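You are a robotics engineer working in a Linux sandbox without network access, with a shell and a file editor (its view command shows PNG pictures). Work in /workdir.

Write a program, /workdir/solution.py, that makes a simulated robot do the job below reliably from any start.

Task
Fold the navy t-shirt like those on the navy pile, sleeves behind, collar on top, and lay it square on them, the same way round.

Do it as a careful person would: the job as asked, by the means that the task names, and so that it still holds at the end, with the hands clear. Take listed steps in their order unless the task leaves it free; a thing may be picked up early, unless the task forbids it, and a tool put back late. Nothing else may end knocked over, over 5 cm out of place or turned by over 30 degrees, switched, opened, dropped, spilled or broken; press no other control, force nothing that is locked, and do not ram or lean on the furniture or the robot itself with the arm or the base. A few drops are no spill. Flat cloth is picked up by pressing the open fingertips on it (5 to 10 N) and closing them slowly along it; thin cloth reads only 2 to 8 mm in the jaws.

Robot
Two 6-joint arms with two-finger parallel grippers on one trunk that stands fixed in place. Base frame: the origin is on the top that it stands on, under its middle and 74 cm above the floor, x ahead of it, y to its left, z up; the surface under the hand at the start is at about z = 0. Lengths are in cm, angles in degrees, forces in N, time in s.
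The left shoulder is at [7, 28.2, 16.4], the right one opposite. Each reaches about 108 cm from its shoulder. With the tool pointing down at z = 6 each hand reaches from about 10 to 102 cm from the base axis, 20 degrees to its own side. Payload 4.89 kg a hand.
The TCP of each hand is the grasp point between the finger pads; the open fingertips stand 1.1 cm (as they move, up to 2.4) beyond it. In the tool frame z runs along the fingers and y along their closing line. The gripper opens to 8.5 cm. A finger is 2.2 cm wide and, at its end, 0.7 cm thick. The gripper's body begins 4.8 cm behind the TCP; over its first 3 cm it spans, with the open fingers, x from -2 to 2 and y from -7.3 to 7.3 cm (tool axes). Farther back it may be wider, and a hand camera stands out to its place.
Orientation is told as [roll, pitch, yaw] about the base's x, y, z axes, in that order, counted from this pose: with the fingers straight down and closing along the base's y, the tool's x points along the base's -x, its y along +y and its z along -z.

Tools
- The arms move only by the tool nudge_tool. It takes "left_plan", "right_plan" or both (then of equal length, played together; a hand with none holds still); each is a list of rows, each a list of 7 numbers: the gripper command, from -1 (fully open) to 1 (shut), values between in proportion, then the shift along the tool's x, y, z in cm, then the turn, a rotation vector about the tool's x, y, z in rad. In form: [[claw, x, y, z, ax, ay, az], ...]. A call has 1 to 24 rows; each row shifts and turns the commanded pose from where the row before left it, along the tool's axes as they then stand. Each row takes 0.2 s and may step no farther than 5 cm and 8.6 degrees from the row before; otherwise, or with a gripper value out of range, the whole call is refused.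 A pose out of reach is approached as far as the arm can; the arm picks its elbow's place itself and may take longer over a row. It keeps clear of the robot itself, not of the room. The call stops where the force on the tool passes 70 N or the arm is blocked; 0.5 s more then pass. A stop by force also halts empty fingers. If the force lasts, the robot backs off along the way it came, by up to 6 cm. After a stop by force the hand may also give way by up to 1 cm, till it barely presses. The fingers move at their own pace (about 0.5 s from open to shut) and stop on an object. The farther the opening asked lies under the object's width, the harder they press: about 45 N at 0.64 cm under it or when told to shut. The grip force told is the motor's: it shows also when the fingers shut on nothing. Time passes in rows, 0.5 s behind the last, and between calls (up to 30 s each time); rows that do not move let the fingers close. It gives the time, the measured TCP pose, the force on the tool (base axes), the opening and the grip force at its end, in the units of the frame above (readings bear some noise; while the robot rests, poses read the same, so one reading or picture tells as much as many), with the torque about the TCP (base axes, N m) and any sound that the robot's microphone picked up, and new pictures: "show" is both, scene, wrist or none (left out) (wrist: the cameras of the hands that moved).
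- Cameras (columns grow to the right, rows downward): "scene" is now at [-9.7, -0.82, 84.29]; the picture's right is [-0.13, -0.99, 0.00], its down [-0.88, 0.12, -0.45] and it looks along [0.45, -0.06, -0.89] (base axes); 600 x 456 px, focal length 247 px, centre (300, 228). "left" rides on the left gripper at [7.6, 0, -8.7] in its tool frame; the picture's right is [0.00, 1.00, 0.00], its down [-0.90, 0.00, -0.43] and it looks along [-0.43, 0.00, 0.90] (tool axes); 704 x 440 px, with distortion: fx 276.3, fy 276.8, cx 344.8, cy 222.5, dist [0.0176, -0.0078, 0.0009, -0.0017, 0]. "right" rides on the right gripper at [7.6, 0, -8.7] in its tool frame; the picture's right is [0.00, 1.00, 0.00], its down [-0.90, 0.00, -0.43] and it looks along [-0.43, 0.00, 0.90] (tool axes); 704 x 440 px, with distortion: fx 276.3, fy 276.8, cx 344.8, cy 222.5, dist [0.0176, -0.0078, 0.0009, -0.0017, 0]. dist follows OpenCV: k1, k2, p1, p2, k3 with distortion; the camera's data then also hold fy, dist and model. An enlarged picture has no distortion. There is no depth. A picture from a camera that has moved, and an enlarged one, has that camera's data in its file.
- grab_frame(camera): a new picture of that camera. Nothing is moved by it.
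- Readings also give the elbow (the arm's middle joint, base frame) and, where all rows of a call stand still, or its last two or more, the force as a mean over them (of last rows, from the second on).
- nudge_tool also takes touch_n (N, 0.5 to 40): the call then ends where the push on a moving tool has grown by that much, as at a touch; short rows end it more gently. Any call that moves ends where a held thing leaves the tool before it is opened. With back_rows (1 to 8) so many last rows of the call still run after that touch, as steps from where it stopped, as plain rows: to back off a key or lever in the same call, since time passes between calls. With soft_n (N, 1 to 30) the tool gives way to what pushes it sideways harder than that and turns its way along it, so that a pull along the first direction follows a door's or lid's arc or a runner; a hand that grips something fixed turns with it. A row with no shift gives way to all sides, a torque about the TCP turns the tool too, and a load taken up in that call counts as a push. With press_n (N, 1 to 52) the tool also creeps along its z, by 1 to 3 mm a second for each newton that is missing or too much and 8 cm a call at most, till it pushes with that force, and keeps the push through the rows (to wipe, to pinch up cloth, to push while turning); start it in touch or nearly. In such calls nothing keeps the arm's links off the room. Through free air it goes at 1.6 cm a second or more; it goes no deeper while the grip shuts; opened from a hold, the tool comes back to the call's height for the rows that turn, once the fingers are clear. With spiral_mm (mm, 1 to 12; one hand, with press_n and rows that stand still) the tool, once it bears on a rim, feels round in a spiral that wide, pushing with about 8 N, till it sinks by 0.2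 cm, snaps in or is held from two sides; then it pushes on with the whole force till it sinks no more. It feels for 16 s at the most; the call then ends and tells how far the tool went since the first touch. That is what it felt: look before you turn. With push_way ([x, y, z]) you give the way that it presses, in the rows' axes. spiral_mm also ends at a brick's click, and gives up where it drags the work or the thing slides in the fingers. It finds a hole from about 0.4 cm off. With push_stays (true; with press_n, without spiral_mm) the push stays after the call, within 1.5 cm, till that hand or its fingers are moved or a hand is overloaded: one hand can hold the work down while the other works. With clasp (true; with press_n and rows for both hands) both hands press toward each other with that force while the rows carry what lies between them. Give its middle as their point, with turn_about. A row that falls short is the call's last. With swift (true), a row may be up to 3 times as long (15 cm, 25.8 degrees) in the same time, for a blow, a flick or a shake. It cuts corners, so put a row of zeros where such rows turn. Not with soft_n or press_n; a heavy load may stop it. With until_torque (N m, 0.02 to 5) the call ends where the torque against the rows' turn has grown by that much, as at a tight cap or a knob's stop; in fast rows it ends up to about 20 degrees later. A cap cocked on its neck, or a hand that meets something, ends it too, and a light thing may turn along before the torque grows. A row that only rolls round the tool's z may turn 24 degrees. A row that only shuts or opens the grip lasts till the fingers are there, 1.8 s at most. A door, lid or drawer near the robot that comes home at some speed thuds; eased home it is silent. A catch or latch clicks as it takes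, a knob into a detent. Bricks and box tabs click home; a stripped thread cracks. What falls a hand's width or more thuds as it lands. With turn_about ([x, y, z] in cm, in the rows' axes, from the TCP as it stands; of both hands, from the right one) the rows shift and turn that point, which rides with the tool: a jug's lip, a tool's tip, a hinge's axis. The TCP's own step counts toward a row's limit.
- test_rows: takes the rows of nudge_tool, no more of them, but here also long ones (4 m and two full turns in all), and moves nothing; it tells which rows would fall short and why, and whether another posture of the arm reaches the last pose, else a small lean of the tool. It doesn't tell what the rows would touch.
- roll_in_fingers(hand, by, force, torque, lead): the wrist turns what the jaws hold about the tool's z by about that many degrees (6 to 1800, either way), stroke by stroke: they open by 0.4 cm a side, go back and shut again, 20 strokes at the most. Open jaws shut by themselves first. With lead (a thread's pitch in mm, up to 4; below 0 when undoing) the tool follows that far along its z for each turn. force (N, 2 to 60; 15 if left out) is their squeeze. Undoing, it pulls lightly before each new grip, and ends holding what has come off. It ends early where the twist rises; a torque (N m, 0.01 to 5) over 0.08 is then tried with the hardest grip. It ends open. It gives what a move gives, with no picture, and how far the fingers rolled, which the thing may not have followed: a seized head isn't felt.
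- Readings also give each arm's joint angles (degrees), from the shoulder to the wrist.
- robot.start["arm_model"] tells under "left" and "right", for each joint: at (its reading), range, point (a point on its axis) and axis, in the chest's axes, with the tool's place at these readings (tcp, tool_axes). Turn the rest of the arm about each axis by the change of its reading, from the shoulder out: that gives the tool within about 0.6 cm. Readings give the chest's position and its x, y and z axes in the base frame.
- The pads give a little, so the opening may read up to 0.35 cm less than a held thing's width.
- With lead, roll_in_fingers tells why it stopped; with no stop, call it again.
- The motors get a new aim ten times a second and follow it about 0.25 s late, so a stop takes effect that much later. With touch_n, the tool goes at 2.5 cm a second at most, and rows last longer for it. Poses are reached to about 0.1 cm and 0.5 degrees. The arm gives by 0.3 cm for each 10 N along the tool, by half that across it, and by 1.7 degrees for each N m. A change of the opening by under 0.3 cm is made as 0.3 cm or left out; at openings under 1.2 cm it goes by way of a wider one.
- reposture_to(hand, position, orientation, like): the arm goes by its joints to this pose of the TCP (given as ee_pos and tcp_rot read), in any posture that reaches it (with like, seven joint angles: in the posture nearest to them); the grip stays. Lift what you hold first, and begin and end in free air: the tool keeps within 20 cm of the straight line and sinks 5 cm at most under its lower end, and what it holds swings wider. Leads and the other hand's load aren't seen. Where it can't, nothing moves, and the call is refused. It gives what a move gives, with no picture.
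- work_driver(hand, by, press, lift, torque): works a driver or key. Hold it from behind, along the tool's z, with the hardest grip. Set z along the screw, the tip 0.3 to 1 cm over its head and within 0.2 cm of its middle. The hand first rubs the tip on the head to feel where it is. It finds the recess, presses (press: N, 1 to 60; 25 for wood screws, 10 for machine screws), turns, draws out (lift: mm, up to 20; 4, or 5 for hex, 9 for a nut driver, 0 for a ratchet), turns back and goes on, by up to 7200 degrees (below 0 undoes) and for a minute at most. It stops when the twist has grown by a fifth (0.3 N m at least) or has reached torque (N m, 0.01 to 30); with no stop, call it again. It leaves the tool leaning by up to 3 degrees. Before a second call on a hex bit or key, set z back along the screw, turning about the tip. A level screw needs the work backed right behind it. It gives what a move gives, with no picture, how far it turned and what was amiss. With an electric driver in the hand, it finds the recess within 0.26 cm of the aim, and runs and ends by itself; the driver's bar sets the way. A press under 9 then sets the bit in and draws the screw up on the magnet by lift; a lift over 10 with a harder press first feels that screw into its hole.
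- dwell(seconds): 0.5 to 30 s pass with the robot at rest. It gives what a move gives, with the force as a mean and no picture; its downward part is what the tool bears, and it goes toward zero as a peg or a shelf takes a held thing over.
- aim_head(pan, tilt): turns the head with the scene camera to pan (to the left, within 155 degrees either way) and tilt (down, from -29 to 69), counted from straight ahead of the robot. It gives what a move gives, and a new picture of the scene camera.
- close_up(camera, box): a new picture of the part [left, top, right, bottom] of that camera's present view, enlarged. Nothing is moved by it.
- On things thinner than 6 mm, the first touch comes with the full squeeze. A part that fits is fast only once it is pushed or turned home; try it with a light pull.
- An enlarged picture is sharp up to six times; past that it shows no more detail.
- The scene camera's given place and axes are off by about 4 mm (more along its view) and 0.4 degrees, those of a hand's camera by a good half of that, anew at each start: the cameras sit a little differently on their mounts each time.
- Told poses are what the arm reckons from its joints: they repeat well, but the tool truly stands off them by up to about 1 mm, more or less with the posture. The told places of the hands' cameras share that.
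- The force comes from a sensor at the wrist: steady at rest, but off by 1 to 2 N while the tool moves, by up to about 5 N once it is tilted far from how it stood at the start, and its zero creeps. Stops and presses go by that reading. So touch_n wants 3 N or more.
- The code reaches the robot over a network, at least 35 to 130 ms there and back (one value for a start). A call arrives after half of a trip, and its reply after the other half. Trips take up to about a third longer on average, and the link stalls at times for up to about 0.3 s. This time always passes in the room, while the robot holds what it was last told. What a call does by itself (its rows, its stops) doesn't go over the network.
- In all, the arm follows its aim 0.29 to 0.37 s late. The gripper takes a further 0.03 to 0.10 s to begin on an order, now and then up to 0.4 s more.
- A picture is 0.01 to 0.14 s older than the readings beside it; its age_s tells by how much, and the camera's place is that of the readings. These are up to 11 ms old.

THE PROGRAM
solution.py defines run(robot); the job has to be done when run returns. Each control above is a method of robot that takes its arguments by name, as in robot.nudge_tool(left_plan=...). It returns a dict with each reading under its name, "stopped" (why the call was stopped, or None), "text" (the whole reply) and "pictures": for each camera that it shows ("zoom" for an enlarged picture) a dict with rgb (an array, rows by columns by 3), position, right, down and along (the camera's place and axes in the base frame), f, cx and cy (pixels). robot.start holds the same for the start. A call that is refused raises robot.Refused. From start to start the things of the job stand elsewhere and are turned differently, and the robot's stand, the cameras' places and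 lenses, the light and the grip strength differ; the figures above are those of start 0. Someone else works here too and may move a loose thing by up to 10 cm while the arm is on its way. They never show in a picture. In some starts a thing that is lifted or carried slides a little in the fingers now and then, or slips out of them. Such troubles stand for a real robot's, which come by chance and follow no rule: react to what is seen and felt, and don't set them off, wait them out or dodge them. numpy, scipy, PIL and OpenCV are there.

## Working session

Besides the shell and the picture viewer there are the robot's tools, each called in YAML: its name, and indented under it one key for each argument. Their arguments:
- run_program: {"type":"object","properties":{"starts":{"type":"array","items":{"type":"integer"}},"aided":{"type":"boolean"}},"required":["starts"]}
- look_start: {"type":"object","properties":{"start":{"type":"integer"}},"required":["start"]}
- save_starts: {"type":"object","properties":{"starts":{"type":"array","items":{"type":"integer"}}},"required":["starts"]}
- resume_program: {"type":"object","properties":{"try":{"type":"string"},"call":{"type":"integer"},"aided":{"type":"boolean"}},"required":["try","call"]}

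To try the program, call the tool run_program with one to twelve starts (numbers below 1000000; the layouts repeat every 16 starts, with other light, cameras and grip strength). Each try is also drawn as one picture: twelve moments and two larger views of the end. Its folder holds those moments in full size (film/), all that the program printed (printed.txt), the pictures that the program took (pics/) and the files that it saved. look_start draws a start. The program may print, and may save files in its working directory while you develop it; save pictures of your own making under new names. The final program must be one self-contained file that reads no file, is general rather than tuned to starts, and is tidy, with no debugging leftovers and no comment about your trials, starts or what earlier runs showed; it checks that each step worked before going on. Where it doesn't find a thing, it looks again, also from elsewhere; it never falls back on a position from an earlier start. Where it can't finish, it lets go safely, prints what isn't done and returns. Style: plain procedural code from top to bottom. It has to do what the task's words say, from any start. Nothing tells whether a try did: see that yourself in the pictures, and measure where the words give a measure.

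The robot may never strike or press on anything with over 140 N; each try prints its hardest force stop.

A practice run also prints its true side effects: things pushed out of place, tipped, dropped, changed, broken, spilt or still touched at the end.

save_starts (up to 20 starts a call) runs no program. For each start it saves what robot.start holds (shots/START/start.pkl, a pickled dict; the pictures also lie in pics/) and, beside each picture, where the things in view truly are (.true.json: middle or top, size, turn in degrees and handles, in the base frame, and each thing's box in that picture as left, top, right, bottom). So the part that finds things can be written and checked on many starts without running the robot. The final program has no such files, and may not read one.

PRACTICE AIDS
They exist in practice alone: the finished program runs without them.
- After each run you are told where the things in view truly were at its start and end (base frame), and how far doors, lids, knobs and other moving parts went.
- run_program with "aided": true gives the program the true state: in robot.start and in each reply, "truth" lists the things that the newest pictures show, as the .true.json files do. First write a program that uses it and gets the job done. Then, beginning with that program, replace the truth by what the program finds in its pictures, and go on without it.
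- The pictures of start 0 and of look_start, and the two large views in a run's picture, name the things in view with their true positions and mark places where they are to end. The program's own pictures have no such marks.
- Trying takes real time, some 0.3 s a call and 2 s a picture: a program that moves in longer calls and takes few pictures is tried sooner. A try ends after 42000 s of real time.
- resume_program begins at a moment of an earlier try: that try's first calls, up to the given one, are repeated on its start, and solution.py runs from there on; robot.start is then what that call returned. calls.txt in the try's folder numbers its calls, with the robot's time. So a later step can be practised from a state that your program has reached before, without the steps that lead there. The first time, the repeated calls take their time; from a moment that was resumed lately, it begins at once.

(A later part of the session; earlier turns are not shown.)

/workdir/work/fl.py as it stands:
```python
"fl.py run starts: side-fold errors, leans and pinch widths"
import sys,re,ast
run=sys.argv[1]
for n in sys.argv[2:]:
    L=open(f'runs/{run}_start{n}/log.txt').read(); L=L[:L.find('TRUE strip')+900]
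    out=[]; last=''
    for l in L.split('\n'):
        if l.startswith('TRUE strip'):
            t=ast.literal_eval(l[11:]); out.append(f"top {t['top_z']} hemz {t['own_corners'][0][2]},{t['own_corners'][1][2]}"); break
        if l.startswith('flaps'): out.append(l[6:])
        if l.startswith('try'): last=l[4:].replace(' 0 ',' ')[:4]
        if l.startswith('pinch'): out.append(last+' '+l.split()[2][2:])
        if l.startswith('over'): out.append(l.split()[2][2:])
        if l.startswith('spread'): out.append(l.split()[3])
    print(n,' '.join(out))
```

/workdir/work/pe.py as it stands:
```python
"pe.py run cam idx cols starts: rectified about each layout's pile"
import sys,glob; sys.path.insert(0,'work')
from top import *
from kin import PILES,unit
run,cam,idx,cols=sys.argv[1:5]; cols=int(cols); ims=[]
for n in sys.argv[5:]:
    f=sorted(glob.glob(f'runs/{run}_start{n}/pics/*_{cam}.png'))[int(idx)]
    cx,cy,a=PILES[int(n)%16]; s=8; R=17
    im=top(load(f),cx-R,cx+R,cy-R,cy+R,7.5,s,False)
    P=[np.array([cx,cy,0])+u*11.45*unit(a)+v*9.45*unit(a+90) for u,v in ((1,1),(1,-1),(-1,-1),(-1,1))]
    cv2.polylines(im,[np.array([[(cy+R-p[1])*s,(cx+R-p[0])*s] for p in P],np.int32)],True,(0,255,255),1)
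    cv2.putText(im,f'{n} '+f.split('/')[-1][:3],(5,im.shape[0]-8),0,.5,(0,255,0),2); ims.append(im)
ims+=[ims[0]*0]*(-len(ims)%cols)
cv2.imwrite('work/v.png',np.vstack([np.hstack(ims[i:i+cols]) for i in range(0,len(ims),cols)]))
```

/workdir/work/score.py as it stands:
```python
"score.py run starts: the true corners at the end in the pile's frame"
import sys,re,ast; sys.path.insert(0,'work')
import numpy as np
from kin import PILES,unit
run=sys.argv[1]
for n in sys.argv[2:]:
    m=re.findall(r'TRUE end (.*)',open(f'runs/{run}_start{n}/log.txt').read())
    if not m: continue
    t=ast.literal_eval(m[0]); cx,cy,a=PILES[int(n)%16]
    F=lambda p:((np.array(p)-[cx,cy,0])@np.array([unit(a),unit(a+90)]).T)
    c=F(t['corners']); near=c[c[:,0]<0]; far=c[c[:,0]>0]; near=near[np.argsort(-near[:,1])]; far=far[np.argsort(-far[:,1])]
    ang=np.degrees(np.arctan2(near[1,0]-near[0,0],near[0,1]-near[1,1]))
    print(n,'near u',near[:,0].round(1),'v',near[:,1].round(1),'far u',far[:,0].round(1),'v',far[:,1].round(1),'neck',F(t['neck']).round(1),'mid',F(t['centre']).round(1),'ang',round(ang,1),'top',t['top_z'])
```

```bash
cd /workdir && python3 work/score.py 021 0 1 3 4 5 6 7 8 10 11 13 15; python3 work/fl.py 021 0 1 3 4 5 6 7 8 10 11 13 15; for s in 0 1 3 4 5 6 7 8 10 11 13 15; do echo "== $s"; grep -E "^(Not|final|   stopped|hang|laid|behind)" runs/021_start$s/log.txt | cut -c1-140; done; python3 work/pe.py 021 right -1 4 0 1 3 4 5 6 7 8 10 11 13 15
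```

```text
0 near u [-11.7 -10.6] v [  9.1 -10. ] far u [8.4 9.2] v [ 9.8 -8.4] neck [9.4 0.7] mid [-1.4  0. ] ang 3.2 top 9.6
1 near u [-8.3 -8.5] v [ 8.  -9.9] far u [10.7 10.6] v [ 8.9 -9.3] neck [11.1  0.4] mid [ 0.6 -0.6] ang -0.7 top 9.8
3 near u [-11.2 -10.3] v [  8.8 -10. ] far u [8.3 8.3] v [ 9.5 -9.5] neck [9.4 0.3] mid [-1.5 -0.3] ang 2.8 top 9.6
4 near u [ -8.9 -11. ] v [10.1 -8.5] far u [10.2  8.5] v [ 8.8 -8.9] neck [10.2  0.2] mid [-0.9  0.3] ang -6.4 top 10.1
5 near u [-10.9  -8.1] v [  8.7 -10. ] far u [10.5 11.1] v [ 9.4 -8.6] neck [8.9 4.5] mid [-0.3  0.5] ang 8.6 top 9.4
6 near u [-9.8 -9.5] v [ 9.2 -9.3] far u [ 9.1 10.2] v [ 9.4 -8.1] neck [10.2  0.5] mid [-0.7 -0.1] ang 1.0 top 9.8
7 near u [ -7.9 -10.6] v [ 10.1 -10.7] far u [7.4 8.2] v [ 8.7 -8.4] neck [ 4.5 -0.9] mid [-2.7 -1.3] ang -7.5 top 10.6
8 near u [-10.   -8.4] v [  8.6 -10.4] far u [9.4 9.4] v [ 8.8 -8.4] neck [9.6 0.2] mid [-0.9 -0.4] ang 4.6 top 10.6
10 near u [-10.5 -10.9] v [ 9.3 -9.6] far u [10.2  8.6] v [ 8.6 -9.9] neck [10.3 -0.2] mid [-0.9 -0.5] ang -1.2 top 9.5
11 near u [-8.3 -8.9] v [10.5 -8.3] far u [12.4  9.3] v [ 8.2 -9.2] neck [11.5 -0.9] mid [0.5 0.7] ang -1.7 top 10.0
13 near u [-8.6 -9.5] v [ 9.7 -9. ] far u [11.4 10. ] v [ 8.4 -8.9] neck [11.2 -0.7] mid [0.2 0.4] ang -2.9 top 9.8
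15 near u [-10.3  -9.1] v [ 8.6 -9.2] far u [ 8.7 10.3] v [10.2 -8.1] neck [9.7 0.4] mid [-0.6 -0.1] ang 3.8 top 9.9
0 [ 6.8 15.4] 0 le 0.37,0.23 0.37,0.28 [-0.8 -1.3] [ 6.4 15.2] 0 ri 0.23,0.32 0.23,0.32 [-0.6 -1.1] top 2.8 hemz 1.7,1.8
1 [ 6.9 15.5] 33 l 0.27,0.24 0.27,0.24 z=3.17,2.56 [-0.3 -0.8] [ 7.  15.8] 0 ri 0.27,0.37 0.31,0.37 z=2.75,2.55 [-0.9 -1.2] top 2.2 hemz 1.7,1.7
3 [ 7.1 15.8] 33 l 0.35,0.24 0.35,0.24 [-0.7 -0.6] [ 6.7 16.3] 0 ri 0.24,0.41 0.24,0.41 [-0.5 -0.9] top 2.4 hemz 1.8,1.2
4 [ 6.9 15.6] 12 l 0.41,0.27 0.35,0.27 [-0.6 -1.2] [ 6.7 15.4] 0 ri 0.27,0.32 0.32,0.32 [-0.6 -1.1] top 2.3 hemz 1.6,1.9
5 [ 6.8 15.3] 0 le 0.36,0.25 0.31,0.25 z=2.53,2.54 [-0.3 -1. ] [ 6.9 15.4] 12 r 0.39,0.31 0.39,0.31 z=2.83,2.56 [-0.7 -0.9] top 2.1 hemz 1.3,1.5
6 [ 6.8 15.4] 30 l 0.36,0.23 0.36,0.23 z=2.62,2.47 [-0.1 -0.9] [ 7.1 15.6] 0 ri 0.33,0.33 0.36,0.33 z=2.91,2.52 [-1.2 -0.6] top 2.3 hemz 1.1,1.8
7 [ 7.  15.7] 0 le 0.45,0.28 0.45,0.28 z=2.6,2.53 [-0.8 -1.9] [ 6.6 15. ] 0 ri 0.24,0.24 0.24,0.24 z=2.72,2.56 [0.8 0.1] top 2.2 hemz 1.1,1.4
8 [ 6.7 15.3] 30 l 0.32,0.29 0.32,0.29 [-1.  -1.3] [ 6.1 15.1] 0 ri 0.32,0.36 0.32,0.36 [-0.4 -1.1] top 2.8 hemz 1.8,1.8
10 [ 6.8 15.3] 0 le 0.32,0.35 0.32,0.35 z=2.63,2.7 [-0.1 -1. ] [ 7.  15.4] 0 ri 0.32,0.41 0.32,0.41 z=2.86,2.66 [-0.8 -0.9] top 2.0 hemz 1.2,1.1
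11 [ 6.8 15.4] 0 le 0.36,0.32 0.36,0.32 [-1.1 -1.6] [ 6.1 14.9] [ 7.2 15.2] 0 ri 0.28,0.44 0.28,0.44 [-0.5 -1.2] top 2.4 hemz 1.6,1.3
13 [ 6.8 15.5] 0 le 0.37,0.27 0.37,0.27 z=2.65,2.57 [-0.1 -1.5] [ 7.  15.1] 0 ri 0.24,0.37 0.24,0.37 z=2.83,2.62 [-0.3 -0.4] top 2.1 hemz 1.6,1.6
15 [ 6.8 15.5] 30 l 0.32,0.23 0.32,0.23 z=2.83,2.52 [-0.2 -0.7] [ 7.  15.9] 0 ri 0.35,0.35 0.41,0.35 z=2.79,2.5 [-0.2 -0.7] top 2.2 hemz 1.6,1.7
== 0
   stopped: stopped in row 3 (left hand): the held thing left the tool; the commanded pose is now the measured one
behind left [0.8, 0.0, 0.0, 0.0, 0.0, 0.0]
behind right [6.5, 2.3, 0.6, 0.0, 0.0, 0.0]
hang t=87.6 w=0.81,0.76 z=29.03,29.01 
laid t=96.0 w=0.81,0.81 z=10.25,10.08 
final 1.8 0.3 0.8
== 1
   stopped: stopped in row 3 (left hand): the held thing left the tool; the commanded pose is now the measured one
behind left [0.7, 0.0, 0.0, 0.0, 0.0, 0.0]
behind right [0.8, 0.6, 0.0, 0.0, 0.0, 0.0]
hang t=97.4 w=0.71,0.82 z=27.87,27.81 
laid t=105.6 w=0.68,0.82 z=9.72,9.57 
final 0.7 1.5 0.5
== 3
behind left [0.0, 0.0, 0.0, 0.0, 0.0, 0.0]
behind right [2.0, 0.1, 0.0, 0.0, 0.0, 0.0]
hang t=85.6 w=0.89,0.76 z=29.66,29.75 
laid t=94.2 w=0.84,0.81 z=10.29,10.19 
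final 0.1 0.5 0.6
== 4
   stopped: stopped in row 3 (left hand): the held thing left the tool; the commanded pose is now the measured one
behind left [0.2, 0.0, 0.0, 0.0, 0.0, 0.0]
behind right [1.3, 0.0, 0.0, 0.0, 0.0, 0.0]
hang t=85.5 w=0.76,0.68 z=29.39,29.45 
laid t=94.4 w=0.73,0.68 z=10.09,9.95 
final 4.6 0.3 0.2
== 5
   stopped: stopped in row 3 (left hand): the held thing left the tool; the commanded pose is now the measured one
behind left [0.7, 0.0, 0.0, 0.0, 0.0, 0.0]
behind right [4.3, 1.7, 1.1, 0.0, 0.0, 0.0]
hang t=95.5 w=0.84,0.84 z=28.63,28.68 
laid t=104.0 w=0.81,0.81 z=10.39,10.25 
Not done: the t-shirt does not lie chest up on the pile
== 6
   stopped: stopped in row 3 (left hand): the held thing left the tool; the commanded pose is now the measured one
behind left [0.2, 0.0, 0.0, 0.0, 0.0, 0.0]
behind right [2.9, 0.1, 0.1, 0.0, 0.0, 0.0]
hang t=93.8 w=0.81,0.75 z=28.79,28.75 
laid t=102.0 w=0.85,0.75 z=10.22,10.02 
final 0.9 0.3 0.9
== 7
   stopped: stopped in row 3 (left hand): the held thing left the tool; the commanded pose is now the measured one
behind left [4.2, 0.4, 0.0, 0.0, 0.0, 0.0]
behind right [0.5, 0.5, 0.1, 0.0, 0.0, 0.0]
hang t=96.5 w=0.45,0.73 z=30.08,30.15 
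laid t=105.6 w=0.38,0.66 z=10.15,10.22 
final 90.0 0.8 2.3
Not done: the t-shirt does not lie square on the pile
== 8
   stopped: stopped in row 3 (left hand): the held thing left the tool; the commanded pose is now the measured one
behind left [1.6, 0.0, 0.0, 0.0, 0.0, 0.0]
behind right [1.8, 0.8, 0.0, 0.0, 0.0, 0.0]
hang t=84.8 w=0.79,0.79 z=28.21,28.17 
laid t=93.1 w=0.79,0.79 z=10.01,9.86 
final 0.0 0.7 0.8
== 10
   stopped: stopped in row 3 (left hand): the held thing left the tool; the commanded pose is now the measured one
behind left [0.6, 0.0, 0.0, 0.0, 0.0, 0.0]
behind right [2.9, 0.3, 0.0, 0.0, 0.0, 0.0]
hang t=98.2 w=0.81,0.68 z=28.8,28.85 
laid t=106.9 w=0.81,0.73 z=10.07,9.91 
final 3.2 0.7 0.8
== 11
   stopped: stopped in row 3 (left hand): the held thing left the tool; the commanded pose is now the measured one
behind left [0.7, 0.0, 0.0, 0.0, 0.0, 0.0]
behind right [0.0, 0.0, 0.0, 0.0, 0.0, 0.0]
hang t=95.9 w=0.88,0.8 z=28.89,28.89 
laid t=103.9 w=0.88,0.8 z=9.89,9.7 
final 5.0 1.2 0.7
== 13
   stopped: stopped in row 3 (left hand): the held thing left the tool; the commanded pose is now the measured one
behind left [2.5, 0.9, 0.0, 0.0, 0.0, 0.0]
behind right [0.0, 0.0, 0.0, 0.0, 0.0, 0.0]
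hang t=97.9 w=0.82,0.82 z=29.46,29.47 
laid t=106.4 w=0.75,0.82 z=10.37,10.24 
final 4.2 1.0 1.3
== 15
   stopped: stopped in row 3 (left hand): the held thing left the tool; the commanded pose is now the measured one
behind left [1.6, 0.0, 0.0, 0.0, 0.0, 0.0]
behind right [0.1, 0.0, 0.0, 0.0, 0.0, 0.0]
hang t=93.4 w=0.81,0.75 z=28.88,28.86 
laid t=101.6 w=0.81,0.81 z=10.22,10.16 
final 0.8 0.5 0.5
```

View /workdir/work/v.png

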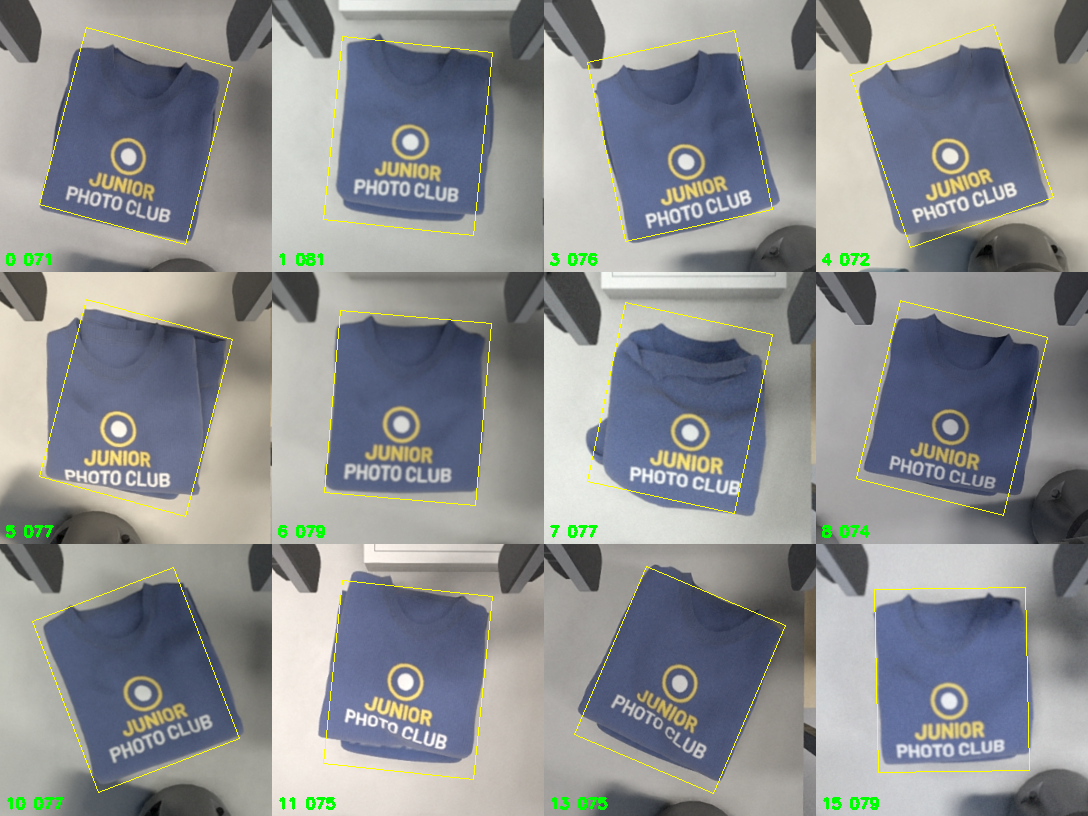

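```bash
cd /workdir && cat runs/021_start5/log.txt | cut -c1-260; ls runs/021_start5/pics | grep png | tr '\n' ' '; echo; cat work/crop.py; cat work/seq.py | head -30; cat work/mont.py
```

```text
5 {}
shape [ 29.4 -47.9   0. ] -14.0 22.1 18.4 [10.32 10.82] 0.913
height 5.7 print 33.5 [-4.5  1.8]
shirt [37.3 -7.6  0. ] 0.0 1536
flaps [ 6.8 15.3]
gap 45.4
side 1 [15.3  8.7  0. ] [48.8 17.8  0. ] [ 6.8 15.3]
try 0 0 left
wrong left 0.0
wrong right 0.0
pinch t=14.2 w=0.36,0.25 z=2.66,2.63 
over t=17.8 w=0.31,0.25 z=3.16,3.26 
spread t=24.3 w=5.85,5.88 z=2.53,2.54 
flaps [-0.3 -1. ]
flaps [ 6.9 15.4]
gap 11.6
side -1 [ 15.4 -23.6   0. ] [ 48.7 -32.    0. ] [ 6.9 15.4]
try 0 0 right
   no: right hand would fall short: row 2, 3, 4 (row 2: the arm would meet the robot's body; short by 1.2 cm and 0.0 degrees; another posture of the arm reaches the last pose)
try 0 0 left
   no: left hand would fall short: row 2 (row 2: the arm would meet the other arm; short by 10.0 cm and 0.0 degrees; another posture of the arm reaches the last pose) | right ha
try 12 0 right
wrong right 0.0
wrong left 0.0
pinch t=35.0 w=0.39,0.31 z=2.64,2.72 
over t=37.9 w=0.39,0.31 z=3.47,3.45 
spread t=44.5 w=5.8,5.85 z=2.83,2.56 
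flaps [-0.7 -0.9]
TRUE strip {'centre': [37.7, -7.1, 0.6], 'corners': [[57.2, 1.8, 0.5], [14.7, 1.8, 0.2], [14.9, -16.8, 0.7], [57.1, -16.4, 0.7]], 'own_corners': [[15.1, -10.8, 1.3], [15.3, -3.1, 1.5], [48.5, -10.4, 1.5], [49.5, -2.4, 1.4]], 'neck': [57.8, -7.4, 0.2], 'top_z':
hem [59.3 -6.9  0. ] 0.0 18.8 17.9 44.6
wrong left 0.0
wrong right 0.0
pinch t=55.4 w=0.31,0.45 z=2.83,2.84 
over t=59.1 w=0.31,0.45 z=3.93,3.72 
spread t=65.6 w=5.85,5.88 z=3.12,3.23 
TRUE packet {'centre': [46.1, -7.2, 1.1], 'corners': [[56.0, 2.6, 0.9], [35.8, 1.7, 2.0], [36.9, -17.0, 1.5], [57.2, -16.2, 0.6]], 'own_corners': [[56.2, -11.2, 0.7], [55.8, -2.6, 0.7], [48.6, -10.4, 1.3], [49.5, -2.2, 0.9]], 'neck': [57.6, -7.0, 0.2], 'top_z'
shape [47.4 -7.4  0. ] 1.6 22.9 20.1 [10.53 11.12] 0.908
spin t=76.6 w=8.71,8.51 z=1.65,26.09 
   stopped: stopped in row 3 (left hand): the held thing left the tool; the commanded pose is now the measured one
shape [47.8 -7.5  0. ] -180.0 23.1 19.5 [11.13 10.38] 0.901
TRUE spun {'centre': [48.6, -7.4, 1.1], 'corners': [[57.8, 2.1, 1.5], [37.6, 1.6, 0.5], [38.7, -17.0, 0.8], [58.8, -16.2, 2.0]], 'own_corners': [[38.5, -3.2, 0.7], [38.9, -11.6, 0.7], [46.1, -4.1, 1.4], [45.2, -12.3, 0.9]], 'neck': [37.1, -7.4, 0.2], 'top_z': 
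shape [ 29.3 -48.    0. ] -13.3 22.1 18.3 [10.33 10.82] 0.915
scene pile [44.  -7.5  0. ] 1.6 20.3 17.2
shape [47.8 -7.5  0. ] -180.0 23.1 19.5 [11.13 10.38] 0.901
neck [ 4.7 -5.5] 2.5 3.6
end pose 0
wrong left 0.0
wrong right 0.0
pinch t=91.1 w=0.87,0.87 z=2.88,2.93 
behind left [0.7, 0.0, 0.0, 0.0, 0.0, 0.0]
behind right [4.3, 1.7, 1.1, 0.0, 0.0, 0.0]
hang t=95.5 w=0.84,0.84 z=28.63,28.68 
scene pile [67.7 -9.4  0. ] 0.0 12.2 22.7
scene pile [ 28.9 -44.    0. ] -13.7 21.8 9.2
end pose 0
laid t=104.0 w=0.81,0.81 z=10.39,10.25 
spread t=110.3 w=5.8,5.8 z=9.6,9.78 
shape [ 30.3 -46.8   0. ] 78.8 22.1 21.4 [8.5  9.97] 0.851
height 8.5 print 15.8 [-4.5  0.8]
TRUE end {'centre': [29.5, -47.6, 7.3], 'corners': [[21.4, -37.0, 7.1], [19.3, -55.8, 6.8], [38.2, -59.4, 7.9], [42.3, -41.8, 6.9]], 'own_corners': [[40.7, -47.2, 7.6], [38.6, -54.0, 7.8], [29.6, -43.4, 7.6], [31.8, -51.6, 7.0]], 'neck': [39.5, -46.2, 7.7], 't
Not done: the t-shirt does not lie chest up on the pile
000_left.png 000_right.png 000_scene.png 002_right.png 003_right.png 005_left.png 005_right.png 007_left.png 007_right.png 013_left.png 013_right.png 018_left.png 018_right.png 022_left.png 022_right.png 028_left.png 028_right.png 033_left.png 033_right.png 035_left.png 035_right.png 041_left.png 041_right.png 046_left.png 046_right.png 054_left.png 054_right.png 055_right.png 057_scene.png 059_left.png 059_right.png 063_left.png 063_right.png 064_left.png 064_right.png 065_scene.png 067_left.png 067_right.png 068_left.png 068_right.png 070_left.png 070_right.png 076_right.png 077_right.png 
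import sys,cv2,numpy as np
cols=int(sys.argv[1]); x0,y0,x1,y1=map(int,sys.argv[2].split(',')); sc=float(sys.argv[3]); ims=[]
for f in sys.argv[4:]:
    im=cv2.imread(f)
    if im is None: continue
    im=cv2.resize(im[y0:y1,x0:x1],None,fx=sc,fy=sc,interpolation=cv2.INTER_CUBIC if sc>1 else cv2.INTER_AREA)
    im=(255*(im/255.)**0.7).astype(np.uint8)
    cv2.putText(im,f.split('/')[1].replace('start','')+' '+f.split('/')[-1][:-4],(5,14),0,0.5,(0,255,255),1); ims.append(im)
ims+=[ims[0]*0]*(-len(ims)%cols)
cv2.imwrite('work/v.png',np.vstack([np.hstack(ims[i:i+cols]) for i in range(0,len(ims),cols)]))
"seq.py run tag cams box scale cols starts: pictures counted back from the 'hang' picture"
import sys,glob,subprocess
run,idx,cams,box,sc,cols=sys.argv[1:7]; fs=[]
for n in sys.argv[7:]:
    for i in idx.split(','):
        for cam in cams.split(','):
            L=sorted(glob.glob(f'runs/{run}_start{n}/pics/*_left.png'))
            fs.append(L[int(i)].replace('_left','_'+cam))
subprocess.run(['python3','work/crop.py',cols,box,sc]+fs)
import pickle,numpy as np,cv2
for g in range(4):
    ims=[]
    for s in range(g*4,g*4+4):
        d=pickle.load(open(f'shots/{s}/start.pkl','rb'))
        im=np.ascontiguousarray(d['pictures']['scene']['rgb'][:,:,::-1])
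        im=cv2.resize(im,(840,638),interpolation=cv2.INTER_CUBIC)
        cv2.putText(im,str(s),(10,30),0,1,(0,255,255),2)
        ims.append(im)
    cv2.imwrite(f'work/m{g}.png',np.vstack([np.hstack(ims[:2]),np.hstack(ims[2:])]))
```

```bash
cd /workdir && cat runs/021_start7/log.txt | cut -c1-260; ls runs/021_start7/pics | grep png | tr '\n' ' '; tail -32 runs/021_start5/calls.txt | cut -c1-150
```

```text
7 {}
shape [ 36.6 -39.6   0. ] -11.3 22.2 18.3 [10.31 10.85] 0.915
height 5.8 print 32.8 [-4.6  1.7]
shirt [37.6  1.7  0. ] 0.0 1572
flaps [ 7.  15.7]
gap 48.2
side 1 [15.2 18.1  0. ] [48.9 27.5  0. ] [ 7.  15.7]
try 0 0 left
wrong left 0.0
wrong right 0.0
pinch t=14.3 w=0.45,0.28 z=2.62,2.6 
over t=18.2 w=0.45,0.28 z=3.22,3.02 
spread t=25.4 w=5.84,5.88 z=2.6,2.53 
flaps [-0.8 -1.9]
flaps [ 6.6 15. ]
gap 10.0
side -1 [ 15.6 -14.3   0. ] [ 49.3 -22.6   0. ] [ 6.6 15. ]
try 0 0 right
wrong right 0.0
wrong left 0.0
pinch t=36.1 w=0.24,0.24 z=2.62,2.63 
over t=39.0 w=0.24,0.24 z=3.4,3.14 
spread t=45.8 w=5.88,5.81 z=2.72,2.56 
flaps [0.8 0.1]
TRUE strip {'centre': [37.8, 1.6, 0.6], 'corners': [[57.6, 10.8, 0.5], [14.5, 11.0, 0.2], [15.3, -8.7, 0.8], [56.8, -7.6, 0.3]], 'own_corners': [[15.5, -4.0, 1.1], [14.9, 4.3, 1.4], [49.1, -2.6, 1.1], [49.6, 5.0, 1.4]], 'neck': [57.9, 2.6, 0.2], 'top_z': 2.2}
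hem [58.8  1.5  0. ] 0.0 19.5 19.4 44.8
wrong left 0.0
wrong right 0.0
pinch t=56.4 w=0.32,0.24 z=2.79,2.79 
over t=60.1 w=0.32,0.24 z=3.7,3.82 
spread t=66.7 w=5.84,5.84 z=3.16,3.02 
TRUE packet {'centre': [45.9, 1.9, 1.1], 'corners': [[57.9, 11.3, 1.1], [36.2, 11.0, 1.1], [36.2, -7.7, 1.6], [56.4, -8.3, 0.9]], 'own_corners': [[54.1, -3.7, 1.0], [55.3, 5.8, 1.4], [49.6, -2.5, 0.9], [50.4, 5.4, 1.0]], 'neck': [58.3, 2.5, 0.2], 'top_z': 3.4}
shape [47.2  1.2  0. ] -1.0 24.5 21.1 [11.05 12.1 ] 0.903
spin t=77.8 w=8.71,8.5 z=1.64,25.96 
   stopped: stopped in row 3 (left hand): the held thing left the tool; the commanded pose is now the measured one
shape [46.8  0.2  0. ] -180.0 24.4 20.8 [12.08 11.  ] 0.908
TRUE spun {'centre': [48.5, 0.7, 1.0], 'corners': [[57.8, 10.5, 1.5], [37.6, 10.4, 0.9], [37.2, -9.1, 0.9], [58.6, -7.8, 0.9]], 'own_corners': [[40.2, 6.3, 1.0], [39.4, -3.3, 1.3], [44.7, 5.2, 1.0], [44.2, -2.7, 0.9]], 'neck': [36.2, -0.4, 0.2], 'top_z': 3.5}
shape [ 36.6 -39.6   0. ] -11.3 22.2 18.3 [10.32 10.85] 0.916
scene pile [ 36.1 -39.4   0. ] -11.0 23.6 18.3
shape [46.8  0.2  0. ] -180.0 24.4 20.8 [12.08 11.  ] 0.908
neck [ 6.  -4.5] 2.5 1.8
end pose 0
wrong left 0.0
wrong right 0.0
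pinch t=92.0 w=0.45,0.8 z=2.76,2.87 
behind left [4.2, 0.4, 0.0, 0.0, 0.0, 0.0]
behind right [0.5, 0.5, 0.1, 0.0, 0.0, 0.0]
hang t=96.5 w=0.45,0.73 z=30.08,30.15 
scene pile [ 36.1 -39.4   0. ] -10.6 23.6 18.1
end pose 0
laid t=105.6 w=0.38,0.66 z=10.15,10.22 
spread t=112.8 w=5.81,5.84 z=9.06,9.72 
shape [ 35.8 -39.7   0. ] 78.7 20.7 20.6 [8.71 9.51] 0.812
height 10.4 print 30.8 [-4.7 -0.3]
final 90.0 0.8 2.3
TRUE end {'centre': [34.3, -40.2, 7.8], 'corners': [[31.6, -28.0, 6.5], [24.6, -47.8, 8.2], [43.5, -49.4, 6.6], [46.3, -32.5, 6.7]], 'own_corners': [[33.8, -26.6, 4.5], [42.8, -43.8, 7.2], [36.3, -35.9, 8.2], [37.9, -42.7, 6.8]], 'neck': [41.4, -41.3, 7.6], 't
Not done: the t-shirt does not lie square on the pile
000_left.png 000_right.png 000_scene.png 002_right.png 003_right.png 004_left.png 004_right.png 007_left.png 007_right.png 013_left.png 013_right.png 018_left.png 018_right.png 020_left.png 020_right.png 026_left.png 026_right.png 031_left.png 031_right.png 033_left.png 033_right.png 039_left.png 039_right.png 044_left.png 044_right.png 052_left.png 052_right.png 053_right.png 055_scene.png 057_left.png 057_right.png 061_left.png 061_right.png 062_left.png 062_right.png 064_scene.png 066_left.png 066_right.png 067_left.png 067_right.png 069_left.png 069_right.png 075_right.png 077_right.png 32 61.2 s nudge_tool
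33 62.3 s nudge_tool
34 65.6 s nudge_tool
35 66.9 s nudge_tool
36 68.8 s nudge_tool
37 71.2 s nudge_tool
38 72.9 s nudge_tool
39 76.6 s nudge_tool
40 77.7 s nudge_tool
41 78.7 s nudge_tool
42 79.8 s nudge_tool
43 82.9 s nudge_tool
44 83.0 s grab_frame
45 83.2 s test_rows
46 86.9 s nudge_tool
47 87.9 s nudge_tool
48 91.1 s nudge_tool
49 93.2 s nudge_tool
50 95.5 s nudge_tool
51 95.6 s grab_frame
52 95.8 s test_rows
53 100.5 s nudge_tool
54 104.0 s nudge_tool
55 105.8 s nudge_tool
56 107.0 s nudge_tool
57 110.3 s nudge_tool
58 111.4 s nudge_tool
59 114.2 s nudge_tool
60 115.1 s nudge_tool
61 116.5 s nudge_tool
62 118.0 s nudge_tool
63 119.3 s nudge_tool
```

```bash
cd /workdir && d=runs/021_start5/pics; python3 work/crop.py 4 0,0,704,440 0.55 $d/059_left.png $d/059_right.png $d/063_left.png $d/063_right.png $d/067_left.png $d/067_right.png $d/068_left.png $d/068_right.png $d/070_left.png $d/070_right.png $d/076_right.png $d/077_right.png; cp work/v.png work/v1.png;  d=runs/021_start7/pics; python3 work/crop.py 4 0,0,704,440 0.55 $d/031_left.png $d/039_left.png $d/039_right.png $d/044_left.png $d/052_left.png $d/057_left.png $d/057_right.png $d/061_left.png $d/062_left.png $d/067_left.png $d/067_right.png $d/069_left.png
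```

```text
(no output)
```

View /workdir/work/v1.png

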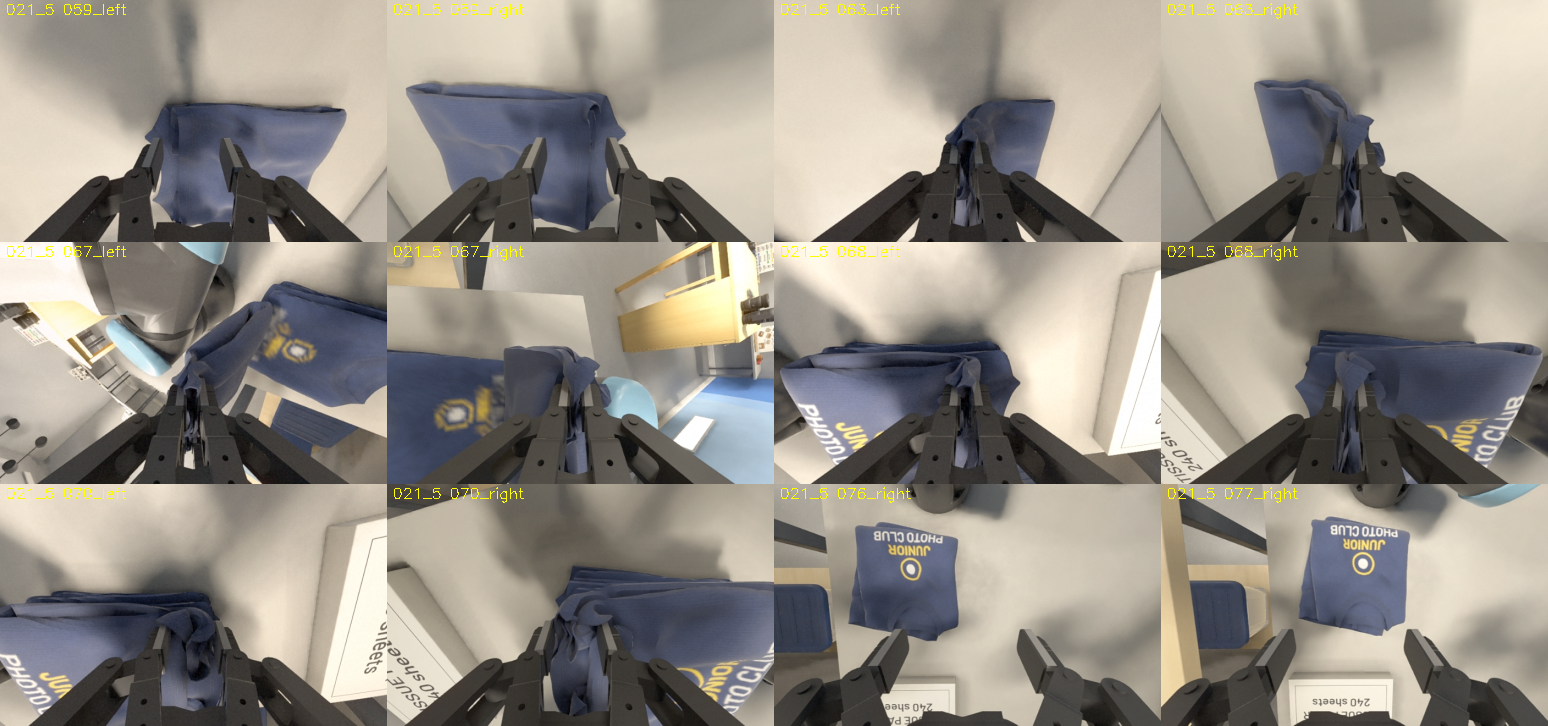

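View /workdir/work/v.png

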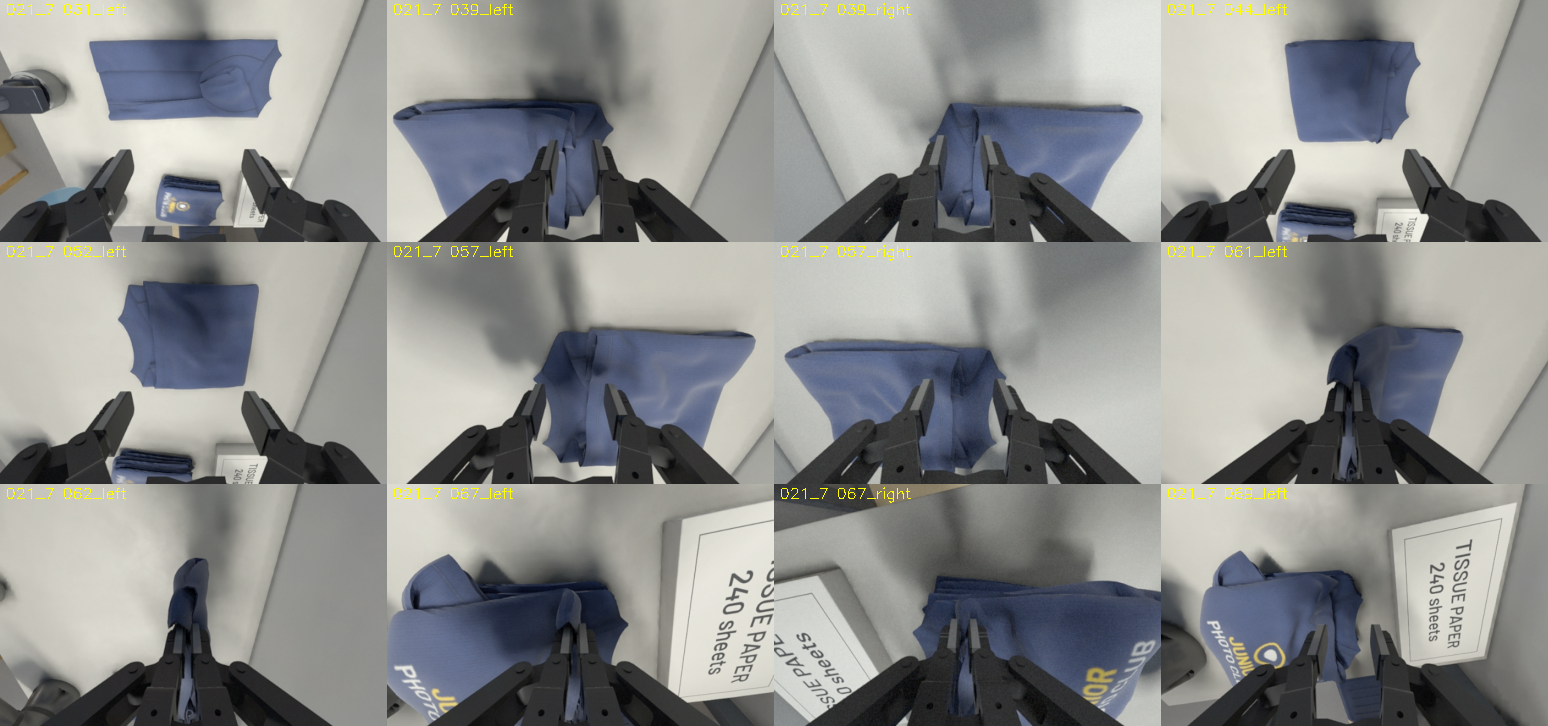

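```bash
cd /workdir && python3 work/seq.py 021 -1 left,right 130,80,574,440 0.55 6 0 1 3 4 5 6 7 8 10 11 13 15
```

```text
(no output)
```

View /workdir/work/v.png

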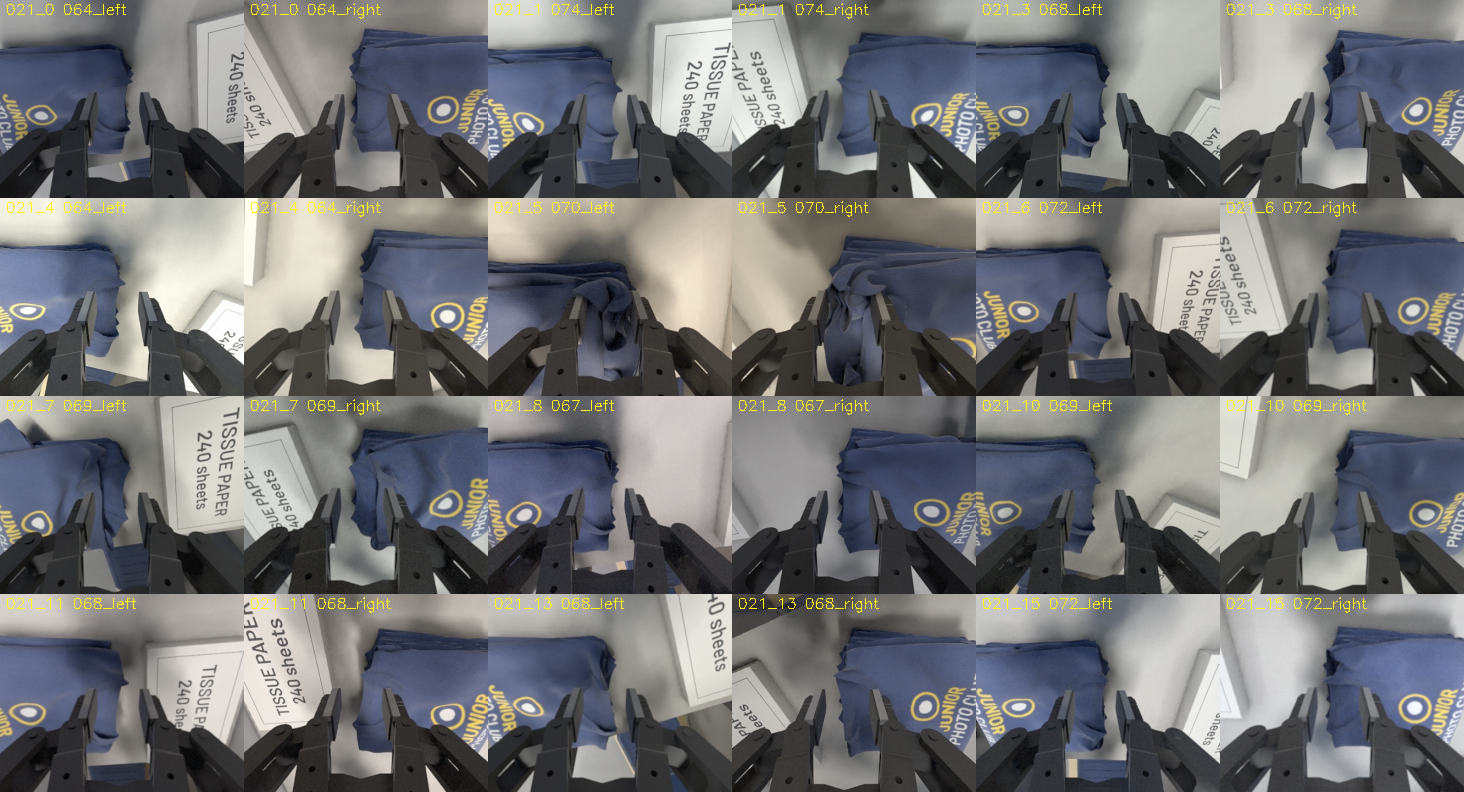

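```bash
cd /workdir && cat work/pq.py work/pg.py work/ps.py; python3 work/pq.py 021 0 1 3 4 5 6 7 8 10 11 13 15; cp work/v.png work/v1.png; python3 work/pg.py 021 4 0 1 3 4 5 6 7 8 10 11 13 15
```

```text
"pq.py run starts: cuffs and hem after the release, before any stroke"
import sys,glob,re; sys.path.insert(0,'work')
from top import *
Y0={1:12,3:12,6:12,8:12,9:12,14:12,15:12,4:7,12:7,0:2,2:2,7:2,10:2,13:2,11:-3,5:-8}
run=sys.argv[1]; cols=[]
def J(f): return json.load(open(f[:-4]+'.json'))
for n in sys.argv[2:]:
    y=Y0[int(n)%16]; L=sorted(glob.glob(f'runs/{run}_start{n}/pics/*_left.png')); col=[]
    L=[f for f in L if glob.glob(f.replace('_left','_right'))]
    R=[f.replace('_left','_right') for f in L]
    p=lambda f:J(f)['position']
    c1=[f for f in R if p(f)[2]<20 and p(f)[0]>38 and abs(p(f)[1]-y)<6][:1]
    c2=[f for f in L if p(f)[2]<20 and p(f)[0]>38 and abs(p(f)[1]-y)<6][:1]
    h=[i for i,f in enumerate(L) if 16<p(f)[2]<20 and p(f)[0]>48 and 10<p(f)[1]-y<19 and p(R[i])[0]>48][:1]
    items=[(c1,(41,57,y-9,y+7)),(c2,(41,57,y-7,y+9)),([L[i] for i in h],(46,62,y-3,y+13)),([R[i] for i in h],(46,62,y-13,y+3))]
    for f,box in items:
        if not f: col.append(np.zeros((132,132,3),np.uint8)); continue
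        im=top(load(f[0]),*box,1.2,8.25,False).astype(np.float32)
        im=np.clip((im/np.percentile(im,60)*0.55)**1.3*330,0,255).astype(np.uint8)
        cv2.putText(im,f'{n}',(3,im.shape[0]-5),0,.45,(0,160,0),2); col.append(im[:132,:132])
    cols.append(np.vstack(col))
cv2.imwrite('work/v.png',np.hstack(cols))
"pg.py run cols starts: the packet before the pick-up with the fingertips as they stood at hover"
import sys,glob,json,re; sys.path.insert(0,'work')
from top import *
run,cols=sys.argv[1:3]; cols=int(cols); ims=[]
for n in sys.argv[3:]:
    d=f'runs/{run}_start{n}'
    sc=sorted(glob.glob(d+'/pics/*_scene.png')); sc=[s for s in sc if int(s.split('/')[-1][:3])>30]
    if not sc: continue
    k=int(sc[0].split('/')[-1][:3])
    L=sorted(glob.glob(d+'/pics/*_left.png'))
    before=[f for f in L if int(f.split('/')[-1][:3])<k][-1]; hov=[f for f in L if int(f.split('/')[-1][:3])>k][0]
    tips=[]
    for cam in ('left','right'):
        j=json.load(open(hov.replace('_left.png','_'+cam+'.json')))
        R=np.array([j['right'],j['down'],j['along']]).T@np.linalg.inv(np.array([[0,1,0],[-.9,0,-.436],[-.436,0,.9]]).T)
        p=np.array(j['position'])-R@np.array([7.6,0,-8.7]); tips.append((p+2.35*R[:,2],R))
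    c=(tips[0][0]+tips[1][0])/2; s=14; x0,x1,y0,y1=c[0]-6,c[0]+10,c[1]-12.5,c[1]+12.5
    im=top(load(before),x0,x1,y0,y1,1.0,s,False).astype(np.float32)
    g=cv2.cvtColor(im,cv2.COLOR_BGR2GRAY); m=np.median(g[20:120,100:250]); im=np.clip((im/m*0.45)**1.5*400,0,255).astype(np.uint8)
    w=float(sys.argv[0] and __import__('os').environ.get('W',4.9))
    for t,R in tips:
        for sg in (1,-1):
            P=[t+sg*(w/2+a)*R[:,1]+b*R[:,0] for a,b in ((0,1.1),(.7,1.1),(.7,-1.1),(0,-1.1))]
            cv2.polylines(im,[np.array([[(y1-p[1])*s,(x1-p[0])*s] for p in P],np.int32)],True,(0,255,255),1)
    lg=open(d+'/log.txt').read(); ws=re.findall(r'pinch t=\S+ w=(\S+)',lg)
    cv2.putText(im,f'{n} '+' '.join(ws[3:]),(5,im.shape[0]-8),0,.5,(0,0,255),2); ims.append(cv2.resize(im,(350,224)))
ims+=[ims[0]*0]*(-len(ims)%cols)
cv2.imwrite('work/v.png',np.vstack([np.hstack(ims[i:i+cols]) for i in range(0,len(ims),cols)]))
"ps.py run idxs cols starts: left-camera pictures rectified about the shirt; idx counted from the end"
import sys,glob; sys.path.insert(0,'work')
from top import *
Y0={1:12,3:12,6:12,8:12,9:12,14:12,15:12,4:7,12:7,0:2,2:2,7:2,10:2,13:2,11:-3,5:-8}
run,idx,x0,x1,s,cols=sys.argv[1:7]; cols=int(cols); ims=[]
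for i in idx.split(','):
  for n in sys.argv[7:]:
    fs=sorted(glob.glob(f'runs/{run}_start{n}/pics/*_left.png')); y=Y0[int(n)%16]-0.5
    if not -len(fs)<=int(i)<len(fs): continue
    f=fs[int(i)]; im=top(load(f),float(x0),float(x1),y-13,y+13,1,float(s),False)
    g=im.astype(np.float32); im=np.clip((g/np.percentile(g,45)*0.45)**1.3*330,0,255).astype(np.uint8) if 0 else (255*(g/255)**0.8).astype(np.uint8)
    cv2.putText(im,f'{n} '+f.split('/')[-1][:3],(5,im.shape[0]-8),0,.5,(0,255,0),2); ims.append(im)
ims+=[ims[0]*0]*(-len(ims)%cols)
cv2.imwrite('work/v.png',np.vstack([np.hstack(ims[i:i+cols]) for i in range(0,len(ims),cols)]))
```

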